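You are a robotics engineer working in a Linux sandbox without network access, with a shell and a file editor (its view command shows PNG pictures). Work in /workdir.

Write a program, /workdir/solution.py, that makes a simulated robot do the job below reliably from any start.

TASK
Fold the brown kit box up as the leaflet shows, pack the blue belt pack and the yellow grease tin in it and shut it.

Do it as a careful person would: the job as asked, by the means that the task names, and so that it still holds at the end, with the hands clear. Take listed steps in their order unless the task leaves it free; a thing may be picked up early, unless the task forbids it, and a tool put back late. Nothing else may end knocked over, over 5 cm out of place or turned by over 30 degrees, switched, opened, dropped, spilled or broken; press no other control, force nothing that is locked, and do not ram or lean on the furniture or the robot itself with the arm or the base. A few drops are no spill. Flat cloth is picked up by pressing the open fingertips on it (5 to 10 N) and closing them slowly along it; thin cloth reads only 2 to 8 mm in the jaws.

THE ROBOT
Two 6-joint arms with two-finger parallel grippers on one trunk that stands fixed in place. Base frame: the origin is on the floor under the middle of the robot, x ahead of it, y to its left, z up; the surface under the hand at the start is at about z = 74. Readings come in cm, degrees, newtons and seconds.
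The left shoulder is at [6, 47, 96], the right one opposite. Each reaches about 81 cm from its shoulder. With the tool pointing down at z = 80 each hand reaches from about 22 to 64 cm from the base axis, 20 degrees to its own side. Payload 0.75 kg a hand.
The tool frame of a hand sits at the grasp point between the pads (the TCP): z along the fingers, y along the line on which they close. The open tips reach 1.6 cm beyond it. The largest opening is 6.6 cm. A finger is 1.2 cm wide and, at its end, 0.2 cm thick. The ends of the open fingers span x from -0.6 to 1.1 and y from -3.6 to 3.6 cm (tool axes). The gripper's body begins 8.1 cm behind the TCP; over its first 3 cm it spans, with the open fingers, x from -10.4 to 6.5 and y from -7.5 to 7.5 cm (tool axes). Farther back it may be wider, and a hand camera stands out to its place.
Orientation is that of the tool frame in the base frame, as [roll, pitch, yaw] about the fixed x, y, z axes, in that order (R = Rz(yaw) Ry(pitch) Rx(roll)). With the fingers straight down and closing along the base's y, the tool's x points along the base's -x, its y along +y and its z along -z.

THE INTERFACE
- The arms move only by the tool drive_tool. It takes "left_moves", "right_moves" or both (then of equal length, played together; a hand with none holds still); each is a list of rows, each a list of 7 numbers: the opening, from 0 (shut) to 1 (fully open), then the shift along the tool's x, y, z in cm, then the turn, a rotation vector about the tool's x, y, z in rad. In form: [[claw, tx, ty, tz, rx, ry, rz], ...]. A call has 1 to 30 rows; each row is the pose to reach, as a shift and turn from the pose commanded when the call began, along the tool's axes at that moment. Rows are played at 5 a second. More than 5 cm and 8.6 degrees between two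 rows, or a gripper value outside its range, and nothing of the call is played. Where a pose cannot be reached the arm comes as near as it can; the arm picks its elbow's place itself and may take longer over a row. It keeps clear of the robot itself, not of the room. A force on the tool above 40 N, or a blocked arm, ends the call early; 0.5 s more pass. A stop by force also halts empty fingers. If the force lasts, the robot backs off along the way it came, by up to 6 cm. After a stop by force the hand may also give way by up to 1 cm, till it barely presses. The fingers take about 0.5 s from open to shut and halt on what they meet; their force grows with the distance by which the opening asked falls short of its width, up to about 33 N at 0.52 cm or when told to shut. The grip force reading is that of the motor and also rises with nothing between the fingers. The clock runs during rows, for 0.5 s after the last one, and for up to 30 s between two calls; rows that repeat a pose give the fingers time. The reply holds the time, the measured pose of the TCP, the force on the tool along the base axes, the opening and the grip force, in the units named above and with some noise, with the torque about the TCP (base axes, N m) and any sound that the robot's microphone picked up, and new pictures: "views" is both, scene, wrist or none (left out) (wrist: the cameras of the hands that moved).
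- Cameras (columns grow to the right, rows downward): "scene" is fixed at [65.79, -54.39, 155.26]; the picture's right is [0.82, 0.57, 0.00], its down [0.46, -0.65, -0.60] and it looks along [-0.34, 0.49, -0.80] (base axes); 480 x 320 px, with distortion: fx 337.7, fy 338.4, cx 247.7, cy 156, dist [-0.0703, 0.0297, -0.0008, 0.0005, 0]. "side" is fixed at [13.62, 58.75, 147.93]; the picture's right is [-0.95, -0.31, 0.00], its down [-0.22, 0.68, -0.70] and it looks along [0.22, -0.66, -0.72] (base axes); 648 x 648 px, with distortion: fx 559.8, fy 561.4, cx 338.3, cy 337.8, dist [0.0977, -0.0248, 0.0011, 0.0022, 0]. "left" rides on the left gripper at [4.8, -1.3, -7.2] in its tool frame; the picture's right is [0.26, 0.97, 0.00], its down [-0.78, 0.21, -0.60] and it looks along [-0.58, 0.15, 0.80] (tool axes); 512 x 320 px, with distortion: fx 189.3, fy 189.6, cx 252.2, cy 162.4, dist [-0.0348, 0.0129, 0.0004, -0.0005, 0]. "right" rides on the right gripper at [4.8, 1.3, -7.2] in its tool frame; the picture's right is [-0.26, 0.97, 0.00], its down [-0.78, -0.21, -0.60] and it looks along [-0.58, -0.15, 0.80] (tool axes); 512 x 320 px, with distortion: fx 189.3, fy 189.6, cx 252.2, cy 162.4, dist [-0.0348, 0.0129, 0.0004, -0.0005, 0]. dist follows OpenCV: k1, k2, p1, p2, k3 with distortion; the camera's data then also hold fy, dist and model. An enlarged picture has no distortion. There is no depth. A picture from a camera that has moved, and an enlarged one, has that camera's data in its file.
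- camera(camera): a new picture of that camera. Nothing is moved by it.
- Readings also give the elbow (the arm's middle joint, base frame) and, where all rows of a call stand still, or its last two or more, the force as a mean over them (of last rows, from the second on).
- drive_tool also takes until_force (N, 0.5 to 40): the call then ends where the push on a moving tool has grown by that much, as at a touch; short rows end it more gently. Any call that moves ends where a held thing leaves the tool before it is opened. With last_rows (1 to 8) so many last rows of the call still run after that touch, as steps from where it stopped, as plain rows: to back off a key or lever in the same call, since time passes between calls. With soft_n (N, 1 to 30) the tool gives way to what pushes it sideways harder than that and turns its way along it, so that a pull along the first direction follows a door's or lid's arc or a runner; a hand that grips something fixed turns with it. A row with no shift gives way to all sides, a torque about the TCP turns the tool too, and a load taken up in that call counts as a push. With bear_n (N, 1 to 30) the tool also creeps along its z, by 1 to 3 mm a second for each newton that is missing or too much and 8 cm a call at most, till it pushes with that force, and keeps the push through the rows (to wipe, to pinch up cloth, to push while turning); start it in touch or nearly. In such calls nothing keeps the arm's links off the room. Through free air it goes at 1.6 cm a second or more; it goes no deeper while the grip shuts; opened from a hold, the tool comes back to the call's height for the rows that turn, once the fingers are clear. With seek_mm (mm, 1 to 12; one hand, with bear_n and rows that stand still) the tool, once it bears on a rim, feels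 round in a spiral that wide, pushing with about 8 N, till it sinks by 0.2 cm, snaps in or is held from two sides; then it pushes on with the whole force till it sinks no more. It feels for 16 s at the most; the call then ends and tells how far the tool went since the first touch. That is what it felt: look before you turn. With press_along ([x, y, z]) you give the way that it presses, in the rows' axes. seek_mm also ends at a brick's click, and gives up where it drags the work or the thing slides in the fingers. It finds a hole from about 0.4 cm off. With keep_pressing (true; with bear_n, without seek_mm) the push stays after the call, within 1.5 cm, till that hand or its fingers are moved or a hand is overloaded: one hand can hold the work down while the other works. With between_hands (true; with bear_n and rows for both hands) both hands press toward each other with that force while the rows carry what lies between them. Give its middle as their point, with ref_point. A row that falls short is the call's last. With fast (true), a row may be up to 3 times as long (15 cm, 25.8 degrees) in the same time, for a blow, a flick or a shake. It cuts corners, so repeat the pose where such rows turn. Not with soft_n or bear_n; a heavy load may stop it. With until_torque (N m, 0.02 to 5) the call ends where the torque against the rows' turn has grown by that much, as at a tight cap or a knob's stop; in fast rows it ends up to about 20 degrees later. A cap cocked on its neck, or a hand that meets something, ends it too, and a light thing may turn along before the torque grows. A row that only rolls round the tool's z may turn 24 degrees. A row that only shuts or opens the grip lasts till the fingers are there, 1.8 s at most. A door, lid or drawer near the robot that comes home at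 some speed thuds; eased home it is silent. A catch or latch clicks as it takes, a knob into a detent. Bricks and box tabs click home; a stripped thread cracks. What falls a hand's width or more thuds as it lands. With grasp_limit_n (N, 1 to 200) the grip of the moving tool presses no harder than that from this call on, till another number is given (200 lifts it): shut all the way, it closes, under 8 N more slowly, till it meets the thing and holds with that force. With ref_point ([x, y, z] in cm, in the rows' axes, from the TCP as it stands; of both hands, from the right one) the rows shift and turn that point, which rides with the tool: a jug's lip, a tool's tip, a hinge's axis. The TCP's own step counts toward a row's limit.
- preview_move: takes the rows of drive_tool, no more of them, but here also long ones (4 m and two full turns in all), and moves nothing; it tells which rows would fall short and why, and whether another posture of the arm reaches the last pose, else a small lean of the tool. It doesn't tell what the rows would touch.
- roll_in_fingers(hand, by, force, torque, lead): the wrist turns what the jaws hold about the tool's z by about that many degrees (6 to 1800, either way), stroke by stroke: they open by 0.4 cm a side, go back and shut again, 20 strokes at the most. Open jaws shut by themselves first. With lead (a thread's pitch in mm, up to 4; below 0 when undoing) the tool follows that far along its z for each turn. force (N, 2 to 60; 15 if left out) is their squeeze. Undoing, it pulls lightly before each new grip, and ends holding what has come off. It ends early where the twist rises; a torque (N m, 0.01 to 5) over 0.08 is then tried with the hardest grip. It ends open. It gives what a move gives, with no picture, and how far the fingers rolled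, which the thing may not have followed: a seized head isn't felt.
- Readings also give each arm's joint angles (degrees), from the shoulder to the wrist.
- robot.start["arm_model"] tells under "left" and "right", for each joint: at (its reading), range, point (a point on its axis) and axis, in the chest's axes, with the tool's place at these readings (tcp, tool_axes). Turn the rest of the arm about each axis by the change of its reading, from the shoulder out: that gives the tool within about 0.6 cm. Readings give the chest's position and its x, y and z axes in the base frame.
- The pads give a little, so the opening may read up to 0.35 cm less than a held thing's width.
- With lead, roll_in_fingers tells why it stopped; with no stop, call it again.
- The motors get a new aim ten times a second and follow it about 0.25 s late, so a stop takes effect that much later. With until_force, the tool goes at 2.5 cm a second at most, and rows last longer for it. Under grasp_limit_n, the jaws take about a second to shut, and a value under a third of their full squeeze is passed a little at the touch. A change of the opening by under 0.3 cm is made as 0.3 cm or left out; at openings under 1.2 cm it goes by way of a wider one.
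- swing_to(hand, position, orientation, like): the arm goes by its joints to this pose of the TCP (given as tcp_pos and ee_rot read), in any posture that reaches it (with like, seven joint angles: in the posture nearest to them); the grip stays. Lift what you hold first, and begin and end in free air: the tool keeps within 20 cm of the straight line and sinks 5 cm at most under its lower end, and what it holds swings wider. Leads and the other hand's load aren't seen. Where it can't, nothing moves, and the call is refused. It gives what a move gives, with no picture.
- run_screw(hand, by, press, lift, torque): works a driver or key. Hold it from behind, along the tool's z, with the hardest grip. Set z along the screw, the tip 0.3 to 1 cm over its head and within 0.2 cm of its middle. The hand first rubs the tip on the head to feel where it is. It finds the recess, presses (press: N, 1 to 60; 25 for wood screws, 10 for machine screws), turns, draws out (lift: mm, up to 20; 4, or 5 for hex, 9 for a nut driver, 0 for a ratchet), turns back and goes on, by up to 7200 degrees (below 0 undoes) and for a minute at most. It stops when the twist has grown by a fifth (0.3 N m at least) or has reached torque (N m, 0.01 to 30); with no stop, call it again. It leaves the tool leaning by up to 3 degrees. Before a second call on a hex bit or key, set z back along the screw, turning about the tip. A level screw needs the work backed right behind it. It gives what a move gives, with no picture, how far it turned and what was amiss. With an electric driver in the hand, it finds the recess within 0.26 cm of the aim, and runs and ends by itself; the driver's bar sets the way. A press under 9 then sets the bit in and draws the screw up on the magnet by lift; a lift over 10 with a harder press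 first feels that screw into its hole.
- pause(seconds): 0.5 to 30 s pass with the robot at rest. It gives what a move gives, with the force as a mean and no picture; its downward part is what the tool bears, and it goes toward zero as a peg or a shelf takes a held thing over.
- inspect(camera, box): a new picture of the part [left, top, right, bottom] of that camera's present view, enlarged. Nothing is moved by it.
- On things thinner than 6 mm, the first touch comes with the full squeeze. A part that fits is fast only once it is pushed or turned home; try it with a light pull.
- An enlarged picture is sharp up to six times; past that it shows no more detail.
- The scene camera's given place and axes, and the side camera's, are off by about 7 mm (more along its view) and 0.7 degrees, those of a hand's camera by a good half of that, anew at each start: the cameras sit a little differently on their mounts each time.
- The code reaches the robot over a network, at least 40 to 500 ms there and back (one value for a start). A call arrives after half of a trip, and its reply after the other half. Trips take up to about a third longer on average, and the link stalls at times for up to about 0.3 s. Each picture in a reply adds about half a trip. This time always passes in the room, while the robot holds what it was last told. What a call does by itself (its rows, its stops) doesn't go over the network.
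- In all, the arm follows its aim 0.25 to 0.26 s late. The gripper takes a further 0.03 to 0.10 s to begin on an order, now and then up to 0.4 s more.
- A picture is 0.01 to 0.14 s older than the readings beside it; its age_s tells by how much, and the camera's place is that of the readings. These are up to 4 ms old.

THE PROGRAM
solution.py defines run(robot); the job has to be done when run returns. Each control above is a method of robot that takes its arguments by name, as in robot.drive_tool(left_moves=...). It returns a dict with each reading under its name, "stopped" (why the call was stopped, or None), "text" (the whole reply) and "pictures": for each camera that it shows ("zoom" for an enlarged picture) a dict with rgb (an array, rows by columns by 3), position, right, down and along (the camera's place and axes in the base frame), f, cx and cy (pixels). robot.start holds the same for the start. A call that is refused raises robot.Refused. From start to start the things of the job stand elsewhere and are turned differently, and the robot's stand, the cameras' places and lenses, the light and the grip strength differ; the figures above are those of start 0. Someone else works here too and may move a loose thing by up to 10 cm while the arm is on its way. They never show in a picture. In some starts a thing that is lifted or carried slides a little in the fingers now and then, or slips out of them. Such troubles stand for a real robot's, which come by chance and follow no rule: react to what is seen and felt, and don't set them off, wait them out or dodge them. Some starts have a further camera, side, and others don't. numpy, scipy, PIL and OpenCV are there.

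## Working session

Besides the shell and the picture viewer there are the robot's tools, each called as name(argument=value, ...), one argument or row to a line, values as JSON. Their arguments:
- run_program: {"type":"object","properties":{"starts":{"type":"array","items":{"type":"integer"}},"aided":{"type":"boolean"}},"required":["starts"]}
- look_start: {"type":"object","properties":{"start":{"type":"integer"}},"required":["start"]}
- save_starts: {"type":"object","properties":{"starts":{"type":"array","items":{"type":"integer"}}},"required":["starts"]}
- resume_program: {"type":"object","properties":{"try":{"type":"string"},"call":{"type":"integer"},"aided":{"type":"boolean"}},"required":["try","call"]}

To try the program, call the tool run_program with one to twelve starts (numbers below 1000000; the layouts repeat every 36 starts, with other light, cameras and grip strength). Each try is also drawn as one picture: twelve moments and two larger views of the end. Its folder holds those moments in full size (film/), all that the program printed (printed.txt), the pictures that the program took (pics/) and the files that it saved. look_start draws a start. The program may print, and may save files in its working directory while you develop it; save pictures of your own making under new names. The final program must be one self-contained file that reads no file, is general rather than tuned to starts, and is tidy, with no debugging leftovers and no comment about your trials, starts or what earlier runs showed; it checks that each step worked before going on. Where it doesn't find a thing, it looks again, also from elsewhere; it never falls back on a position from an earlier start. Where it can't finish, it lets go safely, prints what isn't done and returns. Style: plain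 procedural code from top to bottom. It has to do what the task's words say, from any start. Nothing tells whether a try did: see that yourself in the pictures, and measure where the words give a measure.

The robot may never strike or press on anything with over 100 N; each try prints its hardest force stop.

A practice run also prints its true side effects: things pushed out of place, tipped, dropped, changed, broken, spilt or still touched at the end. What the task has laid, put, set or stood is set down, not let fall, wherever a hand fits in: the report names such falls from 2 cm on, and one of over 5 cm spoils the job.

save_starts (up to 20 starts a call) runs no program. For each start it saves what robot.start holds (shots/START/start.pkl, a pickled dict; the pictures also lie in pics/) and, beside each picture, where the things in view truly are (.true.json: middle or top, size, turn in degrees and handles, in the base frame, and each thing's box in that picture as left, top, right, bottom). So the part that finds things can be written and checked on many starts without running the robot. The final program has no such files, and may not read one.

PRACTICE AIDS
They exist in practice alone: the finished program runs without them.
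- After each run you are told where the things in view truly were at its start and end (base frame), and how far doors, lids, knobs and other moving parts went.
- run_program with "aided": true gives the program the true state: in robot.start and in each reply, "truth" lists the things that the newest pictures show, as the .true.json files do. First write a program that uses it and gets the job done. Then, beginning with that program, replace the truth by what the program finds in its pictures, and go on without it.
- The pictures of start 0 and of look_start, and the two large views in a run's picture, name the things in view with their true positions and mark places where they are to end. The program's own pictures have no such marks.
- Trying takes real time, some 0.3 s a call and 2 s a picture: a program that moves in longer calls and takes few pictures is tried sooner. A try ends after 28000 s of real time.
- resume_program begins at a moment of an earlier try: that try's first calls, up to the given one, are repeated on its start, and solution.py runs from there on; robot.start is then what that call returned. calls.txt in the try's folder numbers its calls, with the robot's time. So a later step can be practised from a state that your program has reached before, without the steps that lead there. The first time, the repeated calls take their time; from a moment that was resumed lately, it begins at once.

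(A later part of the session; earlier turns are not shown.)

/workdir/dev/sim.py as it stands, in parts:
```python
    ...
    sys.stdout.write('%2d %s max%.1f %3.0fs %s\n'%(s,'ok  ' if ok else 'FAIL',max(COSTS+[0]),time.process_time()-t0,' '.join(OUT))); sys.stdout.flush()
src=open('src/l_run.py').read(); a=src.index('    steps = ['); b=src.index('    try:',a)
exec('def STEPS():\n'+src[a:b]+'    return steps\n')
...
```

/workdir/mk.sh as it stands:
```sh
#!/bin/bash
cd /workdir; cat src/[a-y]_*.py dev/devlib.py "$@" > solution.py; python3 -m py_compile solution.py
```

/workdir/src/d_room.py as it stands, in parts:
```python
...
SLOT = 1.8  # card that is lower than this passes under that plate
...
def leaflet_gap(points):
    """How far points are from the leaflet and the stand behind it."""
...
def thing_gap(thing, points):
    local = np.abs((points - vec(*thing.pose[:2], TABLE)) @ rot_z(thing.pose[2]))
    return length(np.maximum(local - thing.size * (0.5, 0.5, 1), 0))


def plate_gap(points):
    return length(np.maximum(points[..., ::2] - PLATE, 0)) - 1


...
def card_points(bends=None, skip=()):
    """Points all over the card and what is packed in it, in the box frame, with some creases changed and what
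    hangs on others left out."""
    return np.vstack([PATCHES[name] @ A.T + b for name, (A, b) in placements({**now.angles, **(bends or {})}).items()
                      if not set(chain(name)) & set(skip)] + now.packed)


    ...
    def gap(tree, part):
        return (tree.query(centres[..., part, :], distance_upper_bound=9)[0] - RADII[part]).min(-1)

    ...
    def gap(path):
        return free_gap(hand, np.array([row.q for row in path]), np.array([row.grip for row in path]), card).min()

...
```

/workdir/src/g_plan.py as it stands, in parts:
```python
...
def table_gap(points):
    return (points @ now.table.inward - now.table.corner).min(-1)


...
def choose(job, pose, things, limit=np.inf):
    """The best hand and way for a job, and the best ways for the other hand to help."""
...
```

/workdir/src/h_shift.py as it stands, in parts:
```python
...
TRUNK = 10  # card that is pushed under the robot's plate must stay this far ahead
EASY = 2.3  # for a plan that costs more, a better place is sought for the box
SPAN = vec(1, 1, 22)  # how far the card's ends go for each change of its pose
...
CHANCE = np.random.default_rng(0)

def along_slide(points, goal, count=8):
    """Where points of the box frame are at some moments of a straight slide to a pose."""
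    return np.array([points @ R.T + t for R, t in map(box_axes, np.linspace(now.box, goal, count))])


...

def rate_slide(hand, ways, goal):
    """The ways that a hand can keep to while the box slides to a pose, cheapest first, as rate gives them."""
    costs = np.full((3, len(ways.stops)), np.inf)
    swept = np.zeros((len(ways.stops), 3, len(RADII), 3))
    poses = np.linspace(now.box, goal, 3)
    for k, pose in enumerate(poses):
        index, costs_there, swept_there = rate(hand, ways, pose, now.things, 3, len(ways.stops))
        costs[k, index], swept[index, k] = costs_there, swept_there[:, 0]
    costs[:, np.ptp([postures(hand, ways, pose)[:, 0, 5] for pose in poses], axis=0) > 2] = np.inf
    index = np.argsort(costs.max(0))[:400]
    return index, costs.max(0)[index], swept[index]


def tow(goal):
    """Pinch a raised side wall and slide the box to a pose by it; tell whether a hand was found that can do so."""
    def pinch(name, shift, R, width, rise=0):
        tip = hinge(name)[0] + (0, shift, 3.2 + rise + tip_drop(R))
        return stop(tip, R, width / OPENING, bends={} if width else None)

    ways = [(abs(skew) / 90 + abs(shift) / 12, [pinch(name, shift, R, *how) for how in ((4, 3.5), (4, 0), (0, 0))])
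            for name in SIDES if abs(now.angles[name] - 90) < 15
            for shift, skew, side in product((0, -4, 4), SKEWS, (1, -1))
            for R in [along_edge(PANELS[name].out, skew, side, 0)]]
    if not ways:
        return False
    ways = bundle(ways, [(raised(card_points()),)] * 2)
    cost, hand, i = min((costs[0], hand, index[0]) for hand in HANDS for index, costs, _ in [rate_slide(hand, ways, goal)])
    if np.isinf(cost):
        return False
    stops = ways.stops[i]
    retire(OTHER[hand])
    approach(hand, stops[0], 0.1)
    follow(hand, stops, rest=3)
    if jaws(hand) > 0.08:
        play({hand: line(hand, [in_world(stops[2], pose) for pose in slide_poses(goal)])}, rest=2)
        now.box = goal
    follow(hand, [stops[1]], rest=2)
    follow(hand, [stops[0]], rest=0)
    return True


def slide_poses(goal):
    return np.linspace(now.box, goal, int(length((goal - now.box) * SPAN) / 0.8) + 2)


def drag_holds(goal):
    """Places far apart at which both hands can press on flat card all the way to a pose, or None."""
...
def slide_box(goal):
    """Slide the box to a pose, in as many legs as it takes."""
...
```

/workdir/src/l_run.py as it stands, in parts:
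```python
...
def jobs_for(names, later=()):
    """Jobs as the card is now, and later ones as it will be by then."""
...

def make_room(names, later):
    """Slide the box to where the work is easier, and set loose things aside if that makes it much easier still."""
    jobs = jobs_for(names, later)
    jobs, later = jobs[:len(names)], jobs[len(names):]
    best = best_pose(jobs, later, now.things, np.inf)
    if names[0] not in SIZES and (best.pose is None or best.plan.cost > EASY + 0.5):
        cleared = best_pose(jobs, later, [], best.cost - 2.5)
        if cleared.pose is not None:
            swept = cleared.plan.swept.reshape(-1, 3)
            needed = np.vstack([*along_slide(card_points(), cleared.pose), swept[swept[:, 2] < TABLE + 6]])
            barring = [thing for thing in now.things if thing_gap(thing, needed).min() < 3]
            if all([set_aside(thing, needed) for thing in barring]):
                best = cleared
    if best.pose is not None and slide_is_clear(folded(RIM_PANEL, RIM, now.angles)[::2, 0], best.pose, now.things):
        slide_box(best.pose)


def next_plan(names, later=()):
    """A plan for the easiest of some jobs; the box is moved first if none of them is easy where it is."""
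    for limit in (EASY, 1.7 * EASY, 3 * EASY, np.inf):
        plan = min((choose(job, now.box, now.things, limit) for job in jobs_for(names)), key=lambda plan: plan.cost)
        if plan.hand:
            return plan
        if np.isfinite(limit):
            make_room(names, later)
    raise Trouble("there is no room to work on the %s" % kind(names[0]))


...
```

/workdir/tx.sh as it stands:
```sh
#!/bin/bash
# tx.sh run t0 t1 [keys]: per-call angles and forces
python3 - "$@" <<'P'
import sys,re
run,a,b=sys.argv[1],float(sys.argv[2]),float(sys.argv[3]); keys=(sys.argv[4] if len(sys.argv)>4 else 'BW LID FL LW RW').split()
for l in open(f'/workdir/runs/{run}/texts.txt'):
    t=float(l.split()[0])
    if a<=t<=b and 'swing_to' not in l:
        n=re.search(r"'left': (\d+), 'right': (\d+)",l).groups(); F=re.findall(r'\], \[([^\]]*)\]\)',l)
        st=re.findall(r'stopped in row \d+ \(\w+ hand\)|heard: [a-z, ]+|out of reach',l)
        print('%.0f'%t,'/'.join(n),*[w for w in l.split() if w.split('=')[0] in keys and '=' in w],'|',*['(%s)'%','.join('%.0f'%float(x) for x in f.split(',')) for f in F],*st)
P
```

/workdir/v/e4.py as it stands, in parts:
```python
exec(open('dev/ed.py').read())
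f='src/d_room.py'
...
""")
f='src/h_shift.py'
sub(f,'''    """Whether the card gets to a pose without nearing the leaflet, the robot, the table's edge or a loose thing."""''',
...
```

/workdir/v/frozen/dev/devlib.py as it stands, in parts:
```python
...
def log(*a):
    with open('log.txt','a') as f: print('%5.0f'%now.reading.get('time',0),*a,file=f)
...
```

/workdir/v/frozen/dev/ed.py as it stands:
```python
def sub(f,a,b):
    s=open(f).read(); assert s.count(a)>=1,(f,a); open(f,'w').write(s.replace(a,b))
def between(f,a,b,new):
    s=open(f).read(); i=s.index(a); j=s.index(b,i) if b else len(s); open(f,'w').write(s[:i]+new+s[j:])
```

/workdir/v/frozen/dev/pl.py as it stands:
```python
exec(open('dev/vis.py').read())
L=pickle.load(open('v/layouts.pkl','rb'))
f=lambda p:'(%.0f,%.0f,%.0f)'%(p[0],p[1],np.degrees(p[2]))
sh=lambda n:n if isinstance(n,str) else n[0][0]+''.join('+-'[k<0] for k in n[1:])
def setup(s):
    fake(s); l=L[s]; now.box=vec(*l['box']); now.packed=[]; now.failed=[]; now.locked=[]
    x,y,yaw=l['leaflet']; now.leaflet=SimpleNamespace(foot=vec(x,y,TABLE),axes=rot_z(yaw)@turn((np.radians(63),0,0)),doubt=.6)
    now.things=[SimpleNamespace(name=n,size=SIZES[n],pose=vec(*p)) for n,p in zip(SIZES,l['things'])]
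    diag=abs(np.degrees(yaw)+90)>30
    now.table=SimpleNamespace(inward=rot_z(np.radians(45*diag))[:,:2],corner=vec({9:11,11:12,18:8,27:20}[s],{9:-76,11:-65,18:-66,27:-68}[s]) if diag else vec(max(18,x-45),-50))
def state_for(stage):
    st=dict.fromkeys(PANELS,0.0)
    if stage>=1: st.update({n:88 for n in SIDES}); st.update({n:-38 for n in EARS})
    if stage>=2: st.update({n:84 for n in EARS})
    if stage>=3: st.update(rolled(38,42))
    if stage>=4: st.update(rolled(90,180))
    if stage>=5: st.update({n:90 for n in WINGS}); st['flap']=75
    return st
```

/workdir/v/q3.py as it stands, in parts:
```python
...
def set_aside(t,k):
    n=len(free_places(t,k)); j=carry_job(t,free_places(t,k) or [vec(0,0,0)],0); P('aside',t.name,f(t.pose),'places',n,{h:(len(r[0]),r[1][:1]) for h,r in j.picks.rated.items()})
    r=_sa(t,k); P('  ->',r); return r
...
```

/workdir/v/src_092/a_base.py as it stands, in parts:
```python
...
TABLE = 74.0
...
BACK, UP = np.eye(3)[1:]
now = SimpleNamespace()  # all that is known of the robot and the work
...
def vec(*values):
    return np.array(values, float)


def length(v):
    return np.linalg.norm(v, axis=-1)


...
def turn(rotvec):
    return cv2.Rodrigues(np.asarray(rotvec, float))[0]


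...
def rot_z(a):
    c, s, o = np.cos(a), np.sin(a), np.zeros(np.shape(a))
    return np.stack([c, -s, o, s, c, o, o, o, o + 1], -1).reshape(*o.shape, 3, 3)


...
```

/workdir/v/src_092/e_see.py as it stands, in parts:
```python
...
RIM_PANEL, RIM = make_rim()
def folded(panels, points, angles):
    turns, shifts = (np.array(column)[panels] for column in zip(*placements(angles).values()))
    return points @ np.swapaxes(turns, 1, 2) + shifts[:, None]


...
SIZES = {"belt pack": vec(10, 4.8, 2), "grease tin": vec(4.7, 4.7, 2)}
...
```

```bash
cd /workdir && cat > v/e5.py <<'E'
exec(open('dev/ed.py').read())
f='src/h_shift.py'
between(f,"def along_slide(","def rate_slide(",'''def slide_poses(goals, pace=0.8):
    """The poses that the box passes on straight slides to each of some goals in turn."""
    return np.vstack([np.linspace(a, b, int(length((b - a) * SPAN) / pace) + 2) for a, b in zip([now.box, *goals], goals)])


def along_slide(points, goals):
    """Where points of the box frame are at some moments of such slides."""
    poses = slide_poses(goals, 3)
    return points @ np.swapaxes(rot_z(poses[:, 2]), 1, 2) + (poses * (1, 1, 0) + UP * TABLE)[:, None]


def rim_points():
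    return folded(RIM_PANEL, RIM, now.angles)[::2, 0]


def slide_is_clear(rim, goals, things):
    """Whether the card slides without nearing the leaflet, the robot, the table's edge or a loose thing,
    and without straying to the back of the table, where other things stand."""
    points = along_slide(rim, goals)
    gaps = [leaflet_gap(points), points[..., 0] - TRUNK, np.where(rim[:, 2] > SLOT, plate_gap(points), np.inf),
            table_gap(along_slide(np.zeros((1, 3)), goals)) - 8, (now.leaflet.foot - points) @ now.table.inward[:, 0] + 6]
    gaps = np.array([gap.min(1) for gap in gaps + [thing_gap(thing, points) for thing in things]])
    return (gaps >= np.minimum(gaps[:, :1] - 0.2, 1.3)).all()


def straight_slide():
    anywhere = vec(39, 0, now.box[2]) + CHANCE.uniform(-1, 1, 3) * (14, 24, 1.3)
    return [now.box + (anywhere - now.box) * CHANCE.choice((0.3, 1, 1))]


def roundabout_slide():
    """A slide in two legs that turns the box a long way round."""
    swing = CHANCE.uniform(1.3, 3.8) * CHANCE.choice((1, -1))
    return [vec(*CHANCE.uniform((28, -24), (53, 16)), now.box[2] + share * swing) for share in (CHANCE.uniform(0, 0.7), 1)]


def best_slide(jobs, later, things, bound, propose=straight_slide):
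    """Search by chance, far and wide and then round the best find, for a slide after which one of some jobs
    is easy, and as many of the others and the later ones as can be."""
    def consider(goals, total=0.5):
        total += length(np.diff([now.box, *goals], axis=0) * SPAN).sum() / 30
        if total >= best.cost or not slide_is_clear(rim, goals, things):
            return False
        limit = min(3 * EASY, 1 + (best.cost - total) / 2)
        plans = sorted((choose(job, goals[-1], things, max(limit, EASY)) for job in jobs), key=lambda plan: plan.cost)
        total += 2 * max(0, plans[0].cost - 1) if plans[0].hand else np.inf
        total += sum(0.6 * np.clip(plan.cost - 1, 0, EASY - 1) for plan in plans[1:])
        for job in later:
            if total < best.cost:
                total += 0.4 * max(0, choose(job, goals[-1], things, EASY).cost - 1)
        if total < best.cost:
            best.cost, best.goals, best.plan = total, goals, plans[0]
        return True

    rim, best, tried = rim_points(), SimpleNamespace(cost=bound, goals=[]), 0
    consider([now.box], 0)
    for _ in range(4000):
        tried += consider(propose())
        if tried > (80 if best.goals else 400):
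            break
    for spread in np.geomspace(5, 0.7, 60) if best.goals else ():
        consider([goal + CHANCE.normal(0, spread, 3) / SPAN for goal in best.goals])
    return best


''')
sub(f,'''def slide_poses(goal):
    return np.linspace(now.box, goal, int(length((goal - now.box) * SPAN) / 0.8) + 2)


''','')
sub(f,"slide_poses(goal)","slide_poses([goal])")
f='src/l_run.py'
between(f,"def make_room(","def next_plan(",'''def make_room(names, later):
    """Slide the box to where the work is easier. If it stays hard, set loose things aside or turn the box round."""
    def hard():
        return not best.goals or best.plan.cost > EASY + 0.5

    jobs = jobs_for(names, later)
    jobs, later = jobs[:len(names)], jobs[len(names):]
    best = best_slide(jobs, later, now.things, np.inf)
    if hard() and now.things and names[0] not in SIZES:
        cleared = best_slide(jobs, later, [], best.cost - 2.5)
        if cleared.goals:
            swept = cleared.plan.swept.reshape(-1, 3)
            needed = np.vstack([*along_slide(card_points(), cleared.goals), swept[swept[:, 2] < TABLE + 6]])
            barring = [thing for thing in now.things if thing_gap(thing, needed).min() < 3]
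            if all([set_aside(thing, needed) for thing in barring]):
                best = cleared
    if hard():
        turned = best_slide(jobs, later, now.things, best.cost, roundabout_slide)
        best = turned if turned.goals else best
    for goal in best.goals:
        if slide_is_clear(rim_points(), [goal], now.things):
            slide_box(goal)


''')
E
python3 v/e5.py; pkill -f dev/sim.py; cut -c1-18 v/sim1.txt | tail -n +20| tr '\n' ' '; (python3 dev/sim.py 1 11 27 > v/s11.txt 2>&1 &  python3 dev/sim.py 1 18 9 > v/s18.txt 2>&1; wait); cut -c1-420 v/s11.txt v/s18.txt
```

```text
19 ok   max3.0  63 20 ok   max3.1  62 21 ok   max2.4  83 22 ok   max3.4  48 23 ok   max3.1  55 11 ok   max2.3 114s (28,11,14) s+L:1.6 ASIDE(56,-24,90)bR:1.4 T(45,1,65) s-R:2.3 e++L:1.3 T(41,0,28) e--R:0.8 e-+L:0.9 T(36,-4,3) e+-R:1.1 T(39,-3,7) topR:0.4 frontR:1.8 T(57,-6,63) w+L:0.8 flapL:1.5 T(52,-1,72) w-R:1.9 T(38,-7,-8) INbR:1.2 INgL:0.8 T(36,-5,-13) T(35,-4,-15) lidL:1.3
27 ok   max2.8  58s (31,18,56) s+L:1.3 T(38,12,99) s-R:2.0 e+-L:1.0 e-+R:1.8 T(37,15,156) e--L:0.9 T(40,7,166) e++R:1.2 topL:0.4 frontL:1.6 T(50,16,126) w+L:1.1 w-R:2.2 T(54,8,71) flapL:2.8 T(53,13,106) T(36,5,183) INbR:1.5 INgR:1.2 T(41,1,197) lidR:1.6
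18 ok   max2.5  91s (34,13,31) s+L:2.3 T(39,5,30) s-R:2.2 e--R:0.4 e++L:1.1 ASIDE(54,-24,45)bR:0.6 T(41,1,28) e-+L:1.0 T(34,-6,10) e+-R:1.0 topR:-0.1 T(38,-4,8) frontR:2.5 T(48,-11,26) w+L:1.1 flapL:1.4 w-R:2.3 INbR:1.9 T(33,-1,2) INgL:1.0 T(33,-6,-28) T(32,-6,-149) lidR:1.0
 9 ok   max2.6  70s (36,12,47) s+L:1.3 T(39,5,30) s-R:2.0 e--R:0.1 e++L:0.9 T(41,5,17) e-+L:1.0 T(32,-1,-1) e+-R:1.0 T(34,0,3) topR:1.3 T(40,-4,-16) frontR:1.6 T(42,-5,13) w+L:1.4 flapL:1.8 T(43,-6,20) w-R:2.6 INbR:2.1 T(40,-6,16) INgR:1.0 T(45,-12,-100) T(39,-4,-154) lidR:1.0
```

```bash
cd /workdir && ./mk.sh dev/x2.py && cp -r src v/src_093 && (nohup nice -n 19 python3 dev/sim.py 2 $(seq 35 -1 0) > v/sim2.txt 2>&1 &) ; cat > sm.sh <<'E'
#!/bin/bash
# summary of the last batch: only what went wrong, the carries, and the end
cd /workdir; n=${1:-$(ls runs | tail -1 | cut -c1-3)}; for d in runs/${n}_*; do echo "== $d tows $(grep -c ' tow ' $d/log.txt) drags $(grep -c ' drag ' $d/log.txt) max $(grep ' PLAN ' $d/log.txt | awk '{print $5,$3}' | sort -n | tail -1)"; grep 'FAIL\|read_box\|PRINT\|END\|Error\|CARRY.*False\|prise [0-3]' $d/log.txt | sed 's/(the readings.*//; s/a hand was //; s/the force on the tool passed its limit at//' | cut -c1-${2:-150}; done
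E
chmod +x sm.sh
```

```text
(no output)
```

run_program(
  starts=[81,83,54,63],
  aided=true,
)

```text
start 81: the program ran to its end; ended at 1206 s after 428 calls; force stops 0; side effects: none; picture: runs/093_start81/film.png
truly, at the start (base frame, cm): brown kit box middle [35.9, 12.4, 74.1], turned 47.0 degrees; blue belt pack middle [51.9, -17.9, 75.0], turned 48.0 degrees; brown kit box inside top [35.8, 12.5, 74.3], turned 47.0 degrees; yellow grease tin middle [59.2, -9.0, 75.0], turned 153.0 degrees; brown kit box left back ear middle [20.4, 10.7, 74.1], turned to 0.0 degrees (shut 90.0, open 0.0); brown kit box back wall middle [28.4, 19.4, 74.1], turned to -0.0 degrees (shut 90.0, open 0.0); brown kit box left side middle [27.9, 3.7, 74.1], turned to -0.0 degrees (shut 90.0, open 0.0); brown kit box left lid wing middle [13.7, 18.4, 74.1], turned to 0.0 degrees (shut 90.0, open 0.0); brown kit box lid middle [21.2, 26.0, 74.1], turned to 0.0 degrees (shut 90.0, open 0.0); brown kit box left front ear middle [35.4, -3.3, 74.1], turned to -0.0 degrees (shut 90.0, open 0.0); brown kit box front wall middle [43.5, 5.3, 74.1], turned to -0.0 degrees (shut 90.0, open 0.0); brown kit box right back ear middle [36.4, 28.0, 74.1], turned to 0.0 degrees (shut 90.0, open 0.0); brown kit box right side middle [44.0, 21.0, 74.1], turned to -0.0 degrees (shut 90.0, open 0.0); brown kit box wall top middle [45.7, 3.3, 74.1], turned to -0.0 degrees (shut 90.0, open 0.0); brown kit box right lid wing middle [28.2, 34.1, 74.1], turned to 0.0 degrees (shut 90.0, open 0.0); brown kit box inner wall middle [47.9, 1.3, 74.1], turned to -0.0 degrees (shut 90.0, open 0.0)
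truly, at the end (base frame, cm): brown kit box middle [39.0, -2.7, 74.1], turned -167.0 degrees; blue belt pack middle [35.5, -4.5, 75.3], turned 102.0 degrees; brown kit box inside top [39.0, -2.8, 74.3], turned -167.0 degrees; yellow grease tin middle [42.1, -2.3, 75.3], turned 140.0 degrees; leaflet middle [55.0, 43.8, 87.3], turned -48.0 degrees; brown kit box right back ear middle [34.5, -11.2, 76.8], turned to 89.5 degrees (shut 90.0, open 0.0); brown kit box back wall middle [40.7, -10.2, 76.8], turned to 88.0 degrees (shut 90.0, open 0.0); brown kit box wall top middle [37.4, 4.5, 79.5], turned to 80.1 degrees (shut 90.0, open 0.0); brown kit box right lid wing middle [30.5, -4.9, 77.4], turned to 89.5 degrees (shut 90.0, open 0.0); brown kit box right side middle [30.0, -4.7, 76.8], turned to 89.7 degrees (shut 90.0, open 0.0); sticky notes middle [32.9, 66.2, 74.5], turned -57.0 degrees; brown kit box front wall middle [37.3, 4.8, 76.8], turned to 89.5 degrees (shut 90.0, open 0.0); brown kit box left back ear middle [46.7, -8.5, 76.8], turned to 89.5 degrees (shut 90.0, open 0.0); brown kit box lid middle [39.1, -3.3, 79.4], turned to 92.3 degrees (shut 90.0, open 0.0); brown kit box inner wall middle [37.4, 4.1, 77.0], turned to 99.0 degrees (shut 90.0, open 0.0); brown kit box left front ear middle [43.4, 5.9, 76.8], turned to 89.6 degrees (shut 90.0, open 0.0)
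truly, parts that move: brown kit box left back ear turns from 90 (shut) to 0 (open) degrees: 0 at the start, -74.6 to 172 on the way, 89.5 at the end; brown kit box back wall turns from 90 (shut) to 0 (open) degrees: -0 at the start, -0.6 to 90.5 on the way, 88 at the end; brown kit box left side turns from 90 (shut) to 0 (open) degrees: -0 at the start, -0 to 160 on the way, 89.3 at the end; brown kit box left lid wing turns from 90 (shut) to 0 (open) degrees: 0 at the start, 0 to 170.7 on the way, 88.6 at the end; brown kit box lid turns from 90 (shut) to 0 (open) degrees: 0 at the start, -0.3 to 92.3 on the way, 92.3 at the end; brown kit box left front ear turns from 90 (shut) to 0 (open) degrees: -0 at the start, -74.6 to 172 on the way, 89.6 at the end; brown kit box front wall turns from 90 (shut) to 0 (open) degrees: -0 at the start, -0.1 to 90.6 on the way, 89.5 at the end; brown kit box right back ear turns from 90 (shut) to 0 (open) degrees: 0 at the start, -78.9 to 172 on the way, 89.5 at the end
The box is folded, packed and shut.

start 83: the program ran to its end; ended at 1459 s after 563 calls; force stops 0; side effects: none; picture: runs/093_start83/film.png
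truly, at the start (base frame, cm): brown kit box middle [28.1, 11.2, 74.1], turned 14.0 degrees; blue belt pack middle [51.6, -0.9, 75.0], turned -88.0 degrees; brown kit box inside top [28.1, 11.4, 74.3], turned 14.0 degrees; yellow grease tin middle [54.1, 21.7, 75.0], turned -114.0 degrees; brown kit box right lid wing middle [33.6, 33.6, 74.1], turned to 0.0 degrees (shut 90.0, open 0.0); leaflet middle [57.1, 42.6, 87.3], turned -44.0 degrees; brown kit box wall top middle [31.3, -1.7, 74.1], turned to -0.0 degrees (shut 90.0, open 0.0); brown kit box front wall middle [30.6, 1.2, 74.1], turned to -0.0 degrees (shut 90.0, open 0.0); brown kit box inner wall middle [32.1, -4.6, 74.1], turned to -0.0 degrees (shut 90.0, open 0.0); brown kit box right back ear middle [37.1, 24.0, 74.1], turned to 0.0 degrees (shut 90.0, open 0.0); brown kit box left front ear middle [19.1, -1.6, 74.1], turned to -0.0 degrees (shut 90.0, open 0.0); brown kit box lid middle [23.3, 30.7, 74.1], turned to 0.0 degrees (shut 90.0, open 0.0); brown kit box right front ear middle [42.1, 4.1, 74.1], turned to -0.0 degrees (shut 90.0, open 0.0); brown kit box lid flap middle [21.0, 39.8, 74.1], turned to 0.0 degrees (shut 90.0, open 0.0); brown kit box left side middle [16.7, 8.3, 74.1], turned to -0.0 degrees (shut 90.0, open 0.0); brown kit box back wall middle [25.6, 21.2, 74.1], turned to -0.0 degrees (shut 90.0, open 0.0)
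truly, at the end (base frame, cm): brown kit box middle [35.6, -7.5, 74.1], turned -21.0 degrees; blue belt pack middle [32.3, -5.6, 75.3], turned -113.0 degrees; brown kit box inside top [35.6, -7.3, 74.3], turned -21.0 degrees; yellow grease tin middle [39.7, -7.9, 75.3], turned 63.0 degrees; brown kit box wall top middle [32.9, -14.3, 79.5], turned to 88.0 degrees (shut 90.0, open 0.0); brown kit box right front ear middle [38.7, -16.5, 76.8], turned to 89.6 degrees (shut 90.0, open 0.0); brown kit box front wall middle [32.8, -14.6, 76.8], turned to 89.5 degrees (shut 90.0, open 0.0); brown kit box inner wall middle [33.1, -14.0, 76.9], turned to 91.2 degrees (shut 90.0, open 0.0); brown kit box right side middle [44.1, -10.8, 76.8], turned to 90.0 degrees (shut 90.0, open 0.0); brown kit box left front ear middle [27.1, -12.1, 76.8], turned to 89.6 degrees (shut 90.0, open 0.0); brown kit box lid flap middle [38.5, 0.0, 93.6], turned to 45.8 degrees (shut 90.0, open 0.0); brown kit box right lid wing middle [46.8, -2.7, 85.2], turned to 88.2 degrees (shut 90.0, open 0.0); brown kit box left side middle [27.0, -4.2, 76.8], turned to 89.7 degrees (shut 90.0, open 0.0); brown kit box right back ear middle [44.0, -2.9, 76.8], turned to 91.4 degrees (shut 90.0, open 0.0); brown kit box lid middle [39.4, 2.4, 85.1], turned to 49.6 degrees (shut 90.0, open 0.0); brown kit box left lid wing middle [30.5, 3.6, 85.2], turned to 87.9 degrees (shut 90.0, open 0.0)
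truly, parts that move: brown kit box right lid wing turns from 90 (shut) to 0 (open) degrees: 0 at the start, 0 to 172 on the way, 88.2 at the end; brown kit box wall top turns from 90 (shut) to 0 (open) degrees: -0 at the start, -0.8 to 90.8 on the way, 88 at the end; brown kit box front wall turns from 90 (shut) to 0 (open) degrees: -0 at the start, -0.1 to 90.5 on the way, 89.5 at the end; brown kit box inner wall turns from 90 (shut) to 0 (open) degrees: -0 at the start, -0.7 to 126.4 on the way, 91.2 at the end; brown kit box right back ear turns from 90 (shut) to 0 (open) degrees: 0 at the start, -76.5 to 172 on the way, 91.4 at the end; brown kit box left front ear turns from 90 (shut) to 0 (open) degrees: -0 at the start, -78.9 to 172 on the way, 89.6 at the end; brown kit box lid turns from 90 (shut) to 0 (open) degrees: 0 at the start, -0.2 to 88.8 on the way, 49.6 at the end; brown kit box right front ear turns from 90 (shut) to 0 (open) degrees: -0 at the start, -76.6 to 172 on the way, 89.6 at the end
Trying again, since there is no room to work on the lid

start 54: the program ran to its end; ended at 1188 s after 391 calls; force stops 0; side effects: none; picture: runs/093_start54/film.png
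truly, at the start (base frame, cm): brown kit box middle [33.6, 12.9, 74.1], turned 31.0 degrees; blue belt pack middle [56.6, -14.5, 75.0], turned 172.0 degrees; brown kit box inside top [33.5, 13.0, 74.3], turned 31.0 degrees; yellow grease tin middle [58.0, 6.9, 75.0], turned -154.0 degrees; leaflet middle [54.0, 32.9, 87.3], turned -45.0 degrees; brown kit box right back ear middle [38.3, 27.8, 74.1], turned to 0.0 degrees (shut 90.0, open 0.0); brown kit box back wall middle [28.2, 21.7, 74.1], turned to -0.0 degrees (shut 90.0, open 0.0); brown kit box right side middle [43.7, 19.0, 74.1], turned to 0.0 degrees (shut 90.0, open 0.0); brown kit box right lid wing middle [32.1, 35.9, 74.1], turned to 0.0 degrees (shut 90.0, open 0.0); brown kit box lid middle [23.1, 30.1, 74.1], turned to 0.0 degrees (shut 90.0, open 0.0); folded orange t-shirt middle [61.8, -77.9, 76.9], turned -134.0 degrees; brown kit box left back ear middle [18.1, 15.5, 74.1], turned to 0.0 degrees (shut 90.0, open 0.0); folded orange t-shirt middle [61.8, -79.0, 74.9], turned -136.0 degrees; brown kit box right front ear middle [49.0, 10.2, 74.1], turned to -0.0 degrees (shut 90.0, open 0.0); brown kit box front wall middle [38.9, 4.1, 74.1], turned to -0.0 degrees (shut 90.0, open 0.0); brown kit box left side middle [23.4, 6.8, 74.1], turned to 0.0 degrees (shut 90.0, open 0.0)
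truly, at the end (base frame, cm): brown kit box middle [41.3, -8.9, 74.1], turned -5.0 degrees; blue belt pack middle [45.2, -9.3, 75.3], turned -96.0 degrees; brown kit box inside top [41.3, -8.7, 74.3], turned -5.0 degrees; yellow grease tin middle [66.3, 4.0, 75.0], turned -151.0 degrees; brown kit box right lid wing middle [51.9, 10.6, 76.2], turned to 90.5 degrees (shut 90.0, open 0.0); brown kit box wall top middle [40.6, -16.2, 79.4], turned to 90.8 degrees (shut 90.0, open 0.0); brown kit box left front ear middle [34.4, -15.6, 76.8], turned to 89.6 degrees (shut 90.0, open 0.0); brown kit box right back ear middle [48.2, -2.3, 76.8], turned to 91.6 degrees (shut 90.0, open 0.0); brown kit box front wall middle [40.6, -16.6, 76.8], turned to 89.5 degrees (shut 90.0, open 0.0); brown kit box inner wall middle [40.6, -15.8, 76.8], turned to 88.4 degrees (shut 90.0, open 0.0); brown kit box left side middle [32.2, -8.0, 76.8], turned to 89.8 degrees (shut 90.0, open 0.0); brown kit box lid middle [43.2, 11.1, 74.1], turned to -0.0 degrees (shut 90.0, open 0.0); brown kit box right front ear middle [46.8, -16.8, 76.8], turned to 89.6 degrees (shut 90.0, open 0.0); brown kit box right side middle [50.5, -9.8, 76.8], turned to 89.3 degrees (shut 90.0, open 0.0); brown kit box back wall middle [42.3, 1.4, 74.1], turned to 0.0 degrees (shut 90.0, open 0.0); brown kit box lid flap middle [44.0, 19.0, 76.2], turned to 69.3 degrees (shut 90.0, open 0.0)
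truly, parts that move: brown kit box right back ear turns from 90 (shut) to 0 (open) degrees: 0 at the start, -78.9 to 172 on the way, 91.6 at the end; brown kit box back wall turns from 90 (shut) to 0 (open) degrees: -0 at the start, -0.2 to 0.3 on the way, 0 at the end; brown kit box right side turns from 90 (shut) to 0 (open) degrees: 0 at the start, 0 to 161.6 on the way, 89.3 at the end; brown kit box right lid wing turns from 90 (shut) to 0 (open) degrees: 0 at the start, 0 to 172 on the way, 90.5 at the end; brown kit box lid turns from 90 (shut) to 0 (open) degrees: 0 at the start, -0.3 to 0.2 on the way, -0 at the end; brown kit box left back ear turns from 90 (shut) to 0 (open) degrees: 0 at the start, -78.9 to 172 on the way, 92.7 at the end; brown kit box right front ear turns from 90 (shut) to 0 (open) degrees: -0 at the start, -78.9 to 172 on the way, 89.6 at the end; brown kit box front wall turns from 90 (shut) to 0 (open) degrees: -0 at the start, -0.2 to 90.5 on the way, 89.5 at the end
Trying again, since there is no room to work on the grease tin
Trying again, since there is no room to work on the grease tin
Trying again, since there is no room to work on the grease tin

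start 63: the program ran to its end; ended at 1730 s after 653 calls; force stops 1, the hardest at 43 N; side effects: none; picture: runs/093_start63/film.png
truly, at the start (base frame, cm): brown kit box middle [31.3, 17.6, 74.1], turned 56.0 degrees; blue belt pack middle [54.1, -18.8, 75.0], turned -51.0 degrees; brown kit box inside top [31.2, 17.7, 74.3], turned 56.0 degrees; yellow grease tin middle [50.7, -5.8, 75.0], turned -143.0 degrees; brown kit box right side middle [37.9, 27.4, 74.1], turned to 0.0 degrees (shut 90.0, open 0.0); brown kit box right back ear middle [29.4, 33.1, 74.1], turned to 0.0 degrees (shut 90.0, open 0.0); brown kit box left front ear middle [33.2, 2.1, 74.1], turned to -0.0 degrees (shut 90.0, open 0.0); brown kit box right front ear middle [46.4, 21.6, 74.1], turned to -0.0 degrees (shut 90.0, open 0.0); brown kit box back wall middle [22.8, 23.4, 74.1], turned to -0.0 degrees (shut 90.0, open 0.0); brown kit box front wall middle [39.9, 11.8, 74.1], turned to -0.0 degrees (shut 90.0, open 0.0); brown kit box left side middle [24.7, 7.8, 74.1], turned to 0.0 degrees (shut 90.0, open 0.0); brown kit box wall top middle [42.3, 10.2, 74.1], turned to -0.0 degrees (shut 90.0, open 0.0); brown kit box inner wall middle [44.8, 8.5, 74.1], turned to -0.0 degrees (shut 90.0, open 0.0); brown kit box right lid wing middle [20.4, 38.0, 74.1], turned to 0.0 degrees (shut 90.0, open 0.0); leaflet middle [68.1, 37.9, 87.3], turned -48.0 degrees; brown kit box lid middle [14.6, 28.9, 74.1], turned to 0.0 degrees (shut 90.0, open 0.0)
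truly, at the end (base frame, cm): brown kit box middle [38.0, 13.4, 74.1], turned -165.0 degrees; blue belt pack middle [34.3, 12.1, 75.3], turned 105.0 degrees; brown kit box inside top [38.1, 13.3, 74.3], turned -165.0 degrees; yellow grease tin middle [41.5, 12.8, 75.3], turned -59.0 degrees; brown kit box right lid wing middle [31.5, 4.5, 85.0], turned to 93.2 degrees (shut 90.0, open 0.0); brown kit box lid flap middle [39.4, 8.0, 93.7], turned to 29.7 degrees (shut 90.0, open 0.0); brown kit box lid middle [40.3, 4.7, 85.2], turned to 53.2 degrees (shut 90.0, open 0.0); brown kit box right side middle [29.1, 11.1, 76.8], turned to 89.8 degrees (shut 90.0, open 0.0); brown kit box right back ear middle [33.8, 4.8, 76.8], turned to 90.7 degrees (shut 90.0, open 0.0); brown kit box right front ear middle [30.1, 19.0, 76.8], turned to 89.6 degrees (shut 90.0, open 0.0); brown kit box wall top middle [36.2, 20.5, 79.4], turned to 93.6 degrees (shut 90.0, open 0.0); brown kit box inner wall middle [36.3, 20.2, 76.8], turned to 85.6 degrees (shut 90.0, open 0.0); brown kit box front wall middle [36.1, 20.9, 76.8], turned to 89.5 degrees (shut 90.0, open 0.0); brown kit box back wall middle [40.4, 4.4, 76.2], turned to 51.9 degrees (shut 90.0, open 0.0); brown kit box left lid wing middle [48.3, 8.9, 85.0], turned to 86.2 degrees (shut 90.0, open 0.0); brown kit box left back ear middle [45.9, 8.0, 76.8], turned to 91.1 degrees (shut 90.0, open 0.0)
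truly, parts that move: brown kit box right side turns from 90 (shut) to 0 (open) degrees: 0 at the start, 0 to 161.8 on the way, 89.8 at the end; brown kit box right back ear turns from 90 (shut) to 0 (open) degrees: 0 at the start, -78.9 to 172 on the way, 90.7 at the end; brown kit box left front ear turns from 90 (shut) to 0 (open) degrees: -0 at the start, -78.9 to 172 on the way, 89.6 at the end; brown kit box right front ear turns from 90 (shut) to 0 (open) degrees: -0 at the start, -78.9 to 172 on the way, 89.6 at the end; brown kit box back wall turns from 90 (shut) to 0 (open) degrees: -0 at the start, -0.6 to 90.5 on the way, 51.9 at the end; brown kit box front wall turns from 90 (shut) to 0 (open) degrees: -0 at the start, -0.1 to 90.6 on the way, 89.5 at the end; brown kit box left side turns from 90 (shut) to 0 (open) degrees: 0 at the start, 0 to 161.7 on the way, 89.6 at the end; brown kit box wall top turns from 90 (shut) to 0 (open) degrees: -0 at the start, -0 to 98.3 on the way, 93.6 at the end
Trying again, since a hand was stopped in row 30 (left hand): the force on the tool passed its limit at 43 N (the readings are from after the stop); the commanded pose is now the measured one
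Trying again, since a hand was stopped in row 30 (left hand): the arm was blocked; the commanded pose is now the measured one
```

```bash
cd /workdir; ./sm.sh
```

```text
== runs/093_start54 tows 5 drags 0 max 3.5 s-
  274 FAILED s- LS=86/84 RS=90/90 LF=-32/-31 LB=-32/-32 (40,4,30) e(0.4,0.6,0.5)
 1116 CARRY grease tin l 2.2 False [66.85  4.98 33.01] [([45.2, -9.3, 75.3], -96.0, 0), ([66.3, 4.0, 75.0], -151.0, 0)]
 1124 FAILED grease tin  (41,-9,-5) e(0.0,0.3,0.2)
 1124 PRINT Trying again, since there is no room to work on the grease tin
 1157 PRINT Trying again, since there is no room to work on the grease tin
 1187 PRINT Trying again, since there is no room to work on the grease tin
 1187 END LS=90 RS=89 LF=90 RF=90 LB=93 RB=92 FW=90 WT=91 IW=88 LW=91 RW=90 FL=69 [([45.2, -9.3, 75.3], -96.0, 0), ([66.3, 4.0, 75.0], -151.0, 0)]
== runs/093_start63 tows 12 drags 0 max 2.8 s-
  142   prise 12
  162 PRINT Trying again, since stopped in row 30 (left hand):  43 N 
  274   read_box failed 27 left None share 0.16 22 None
  279   read_box failed 28 left None share 0.15 19 None
  311   read_box failed 30 left None share 0.16 24 None
  315   read_box failed 31 left None share 0.20 23 None
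  325   read_box failed 32 left None share 0.66 101 None
  332   read_box failed 33 left None share 0.19 22 None
  335   read_box failed 34 right None share 0.14 13 None
  348   read_box failed 35 left None share 0.66 100 None
  354   read_box failed 36 left None share 0.18 21 None
  358   read_box failed 37 right None share 0.16 14 None
  362   read_box failed 38 left None share 0.12 18 None
  651 PRINT Trying again, since stopped in row 30 (left hand): the arm was blocked; the commanded pose is now the measured one
  658   read_box failed 58 left e-+ share 0.96 131 [84.    0.35]
  667   read_box failed 59 left e-+ share 0.72 121 [92.    3.05]
  677   read_box failed 60 left e-+ share 0.71 120 [92.    3.19]
  682   read_box failed 61 left e-+ share 0.95 92 [84.    1.47]
  693   read_box failed 62 left e-+ share 0.96 135 [88.   -0.21]
  990   prise 0
 1526 FAILED lid RB=88/92 WT=94/90 IW=85/90 BW=52/53 LID=53/52 LW=88/80 FL=23/102 (40,-3,196) e(-0.1,0.3,0.4)
 1618 FAILED lid BW=52/59 FL=30/102 (38,8,198) e(-0.1,0.1,0.2)
 1728 FAILED lid BW=52/78 LID=53/29 LW=86/103 (38,12,196) e(0.2,-1.6,0.7)
 1728 END LS=90 RS=90 LF=90 RF=90 LB=91 RB=91 FW=90 WT=94 IW=86 BW=52 LID=53 LW=86 RW=93 FL=30 [([34.3, 12.1, 75.3], 105.0, 0), ([41.5, 12.8, 75.3], -
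== runs/093_start81 tows 10 drags 0 max 2.3 front
  168   read_box failed 23 left s+ share 0.54 67 [ 88.   -40.   -40.    39.72]
  174   read_box failed 24 left s+ share 0.64 81 [ 92.   -40.   -40.    37.42]
  191   read_box failed 25 left s+ share 0.56 70 [ 88.   -40.   -40.    34.84]
  243   read_box failed 27 left None share 0.68 121 None
  599   prise 0
 1202 PRINT The box is folded, packed and shut.
 1206 END LS=89 RS=90 LF=90 RF=90 LB=90 RB=90 FW=90 WT=80 IW=99 BW=88 LID=92 LW=89 RW=90 FL=88 [([35.5, -4.5, 75.3], 102.0, 0), ([42.1, -2.3, 75.3], 1
== runs/093_start83 tows 13 drags 0 max 2.7 lid
  209 CARRY belt pack r 1.2 False [51.93 -1.47 91.54] [([46.6, -8.9, 75.0], -93.0, 0), ([54.1, 21.7, 75.0], -114.0, 0)]
  233 CARRY belt pack r 1.1 False [46.89 -9.3  86.21] [([46.6, -8.9, 75.0], -93.0, 0), ([54.1, 21.7, 75.0], -114.0, 0)]
  685 FAILED top RS=83/84 (41,-1,-9) e(0.2,-0.5,-0.4)
  720 FAILED top  (41,-1,-10) e(0.3,-0.4,-0.6)
 1251   read_box failed 72 right lid share 0.93 194 [24.   90.   -1.51]
 1256 FAILED lid LB=89/91 RB=88/91 BW=55/91 LID=55/19 LW=88/136 FL=31/65 (36,1,-12) e(0.7,2.5,-0.5)
 1280   read_box failed 74 left None share 0.59 117 None
 1377   read_box failed 78 right lid share 0.48 90 [90.   90.   63.71]
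 1382   read_box failed 79 left lid share 0.92 57 [48.  78.   2.8]
 1395   read_box failed 80 right lid share 0.38 54 [90.   90.   52.69]
 1400   read_box failed 81 left lid share 0.90 55 [48.   84.    2.67]
 1404   read_box failed 82 right lid share 0.64 89 [84.   90.   42.88]
 1417 FAILED lid RB=91/100 BW=47/48 LID=50/49 RW=88/85 FL=46/65 (32,-14,-20) e(0.2,-0.1,-1.0)
 1459 PRINT Trying again, since there is no room to work on the lid
 1459 END LS=90 RS=90 LF=90 RF=90 LB=91 RB=91 FW=90 WT=88 IW=91 BW=47 LID=50 LW=88 RW=88 FL=46 [([32.3, -5.6, 75.3], -113.0, 0), ([39.7, -7.9, 75.3], 
```

```bash
cd /workdir && grep -A3 "PLAN lid" runs/093_start63/log.txt | head -4 | cut -c1-150; ./tx.sh 093_start63 1480 1522 "BW LID FL LW RW" | cut -c1-100;  grep -A3 "PLAN lid" runs/093_start83/log.txt | head -4 | cut -c1-150; ./tx.sh 093_start83 1205 1247 "BW LID FL LW RW"| cut -c1-100
```

```text
 1391 PLAN lid r 1.1 (0,28.7) (-0,-0.3) 0 hold (0,-6.9) (0.2,0.7)
 1435   lift LS=90 RS=90 LF=90 RF=90 LB=90 RB=90 FW=90 WT=94 IW=85 LW=88 RW=95 FL=62 | LS=90 RS=90 LF=90 RF=90 LB=94 RB=92 FW=90 WT=90 IW=90 BW=21 LID
 1526 FAILED lid RB=88/92 WT=94/90 IW=85/90 BW=52/53 LID=53/52 LW=88/80 FL=23/102 (40,-3,196) e(-0.1,0.3,0.4)
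 1526 PLAN lid r 1.2 (0,28.7) (-0,-0.3) 0 hold (0,-6.9) (0.2,0.7)
1480 6/6 BW=86 LID=77 LW=88 RW=94 FL=82 | (-0,2,5) (-5,-6,3)
1482 5/5 BW=86 LID=77 LW=88 RW=94 FL=82 | (-5,9,18) (-10,-18,16)
1483 0/2 BW=86 LID=77 LW=88 RW=94 FL=81 | (-6,9,17) (-11,-19,18)
1485 4/4 BW=86 LID=77 LW=88 RW=94 FL=81 | (-2,6,15) (-10,-18,19)
1486 0/2 BW=86 LID=76 LW=88 RW=94 FL=82 | (-2,6,15) (-9,-18,22)
1489 13/0 BW=90 LID=82 LW=88 RW=94 FL=58 | (4,-3,-5) (0,-0,4)
1491 0/9 BW=85 LID=69 LW=88 RW=94 FL=55 | (4,-3,-4) (4,4,-4)
1497 23/0 BW=85 LID=69 LW=88 RW=94 FL=72 | (-4,5,3) (4,3,-3)
1498 3/3 BW=85 LID=71 LW=88 RW=94 FL=76 | (-6,6,1) (1,-1,3)
1500 6/6 BW=86 LID=79 LW=88 RW=94 FL=70 | (-0,-0,3) (-4,-4,2)
1501 5/5 BW=87 LID=84 LW=88 RW=94 FL=60 | (0,0,5) (-6,-5,3)
1503 4/4 BW=90 LID=84 LW=88 RW=94 FL=53 | (1,0,4) (-4,-5,3)
1506 13/0 BW=90 LID=84 LW=88 RW=94 FL=53 | (4,-4,-3) (-4,-4,2)
1508 0/8 BW=90 LID=87 LW=88 RW=94 FL=28 | (4,-4,-3) (-4,-4,8)
1510 0/2 BW=90 LID=87 LW=88 RW=94 FL=20 | (4,-4,-3) (-3,-3,10)
1510 0/2 BW=90 LID=89 LW=88 RW=94 FL=-3 | (4,-3,-4) (-4,-4,11)
1513 0/11 BW=87 LID=79 LW=88 RW=94 FL=23 | (3,-2,-2) (0,-1,-4)
1518 18/0 BW=86 LID=79 LW=88 RW=94 FL=23 | (4,-2,1) (1,1,-3)
1521 0/13 BW=52 LID=53 LW=88 RW=94 FL=23 | (3,-2,1) (4,2,2)
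 1151 PLAN lid l 2.7 (0,28.7) (-0.2,-0.3) 0 hold (0,-6.9) (-0.2,0.7)
 1197   lift LS=90 RS=89 LF=90 RF=90 LB=91 RB=91 FW=90 WT=89 IW=90 LW=88 RW=90 FL=59 | LS=90 RS=90 LF=90 RF=90 LB=91 RB=91 FW=90 WT=90 IW=90 BW=19 LID
 1251   read_box failed 72 right lid share 0.93 194 [24.   90.   -1.51]
 1256 FAILED lid LB=89/91 RB=88/91 BW=55/91 LID=55/19 LW=88/136 FL=31/65 (36,1,-12) e(0.7,2.5,-0.5)
1208 30/0 BW=66 LID=8 LW=88 RW=90 FL=59 | (-6,5,1) (0,-1,12)
1212 18/0 BW=90 LID=54 LW=88 RW=90 FL=59 | (-4,6,3) (-0,-0,12)
1215 0/12 BW=90 LID=54 LW=88 RW=90 FL=59 | (-4,5,3) (3,3,-3)
1221 0/24 BW=88 LID=57 LW=88 RW=90 FL=100 | (-3,4,2) (-5,-6,3)
1222 3/3 BW=84 LID=65 LW=88 RW=90 FL=113 | (-3,7,4) (-4,-7,3)
1224 6/6 BW=86 LID=77 LW=88 RW=90 FL=73 | (-5,7,2) (0,-1,4)
1226 5/5 BW=87 LID=82 LW=88 RW=90 FL=64 | (-5,8,2) (1,1,4)
1228 4/4 BW=90 LID=83 LW=88 RW=90 FL=56 | (-5,6,4) (2,1,2)
1231 0/13 BW=90 LID=83 LW=88 RW=90 FL=55 | (-4,5,5) (4,3,-5)
1233 8/0 BW=90 LID=86 LW=88 RW=90 FL=30 | (-2,3,8) (4,2,-3)
1234 2/0 BW=90 LID=87 LW=88 RW=90 FL=23 | (-3,4,10) (3,2,-3)
1235 2/0 BW=90 LID=89 LW=88 RW=90 FL=4 | (-1,2,11) (3,2,-3)
1238 11/0 BW=87 LID=78 LW=88 RW=90 FL=30 | (5,-4,-4) (3,3,-4)
1243 0/18 BW=87 LID=78 LW=88 RW=90 FL=30 | (3,-3,-2) (-0,1,-3)
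1246 13/0 BW=51 LID=52 LW=88 RW=90 FL=31 | (4,-3,0) (1,1,-2)
```

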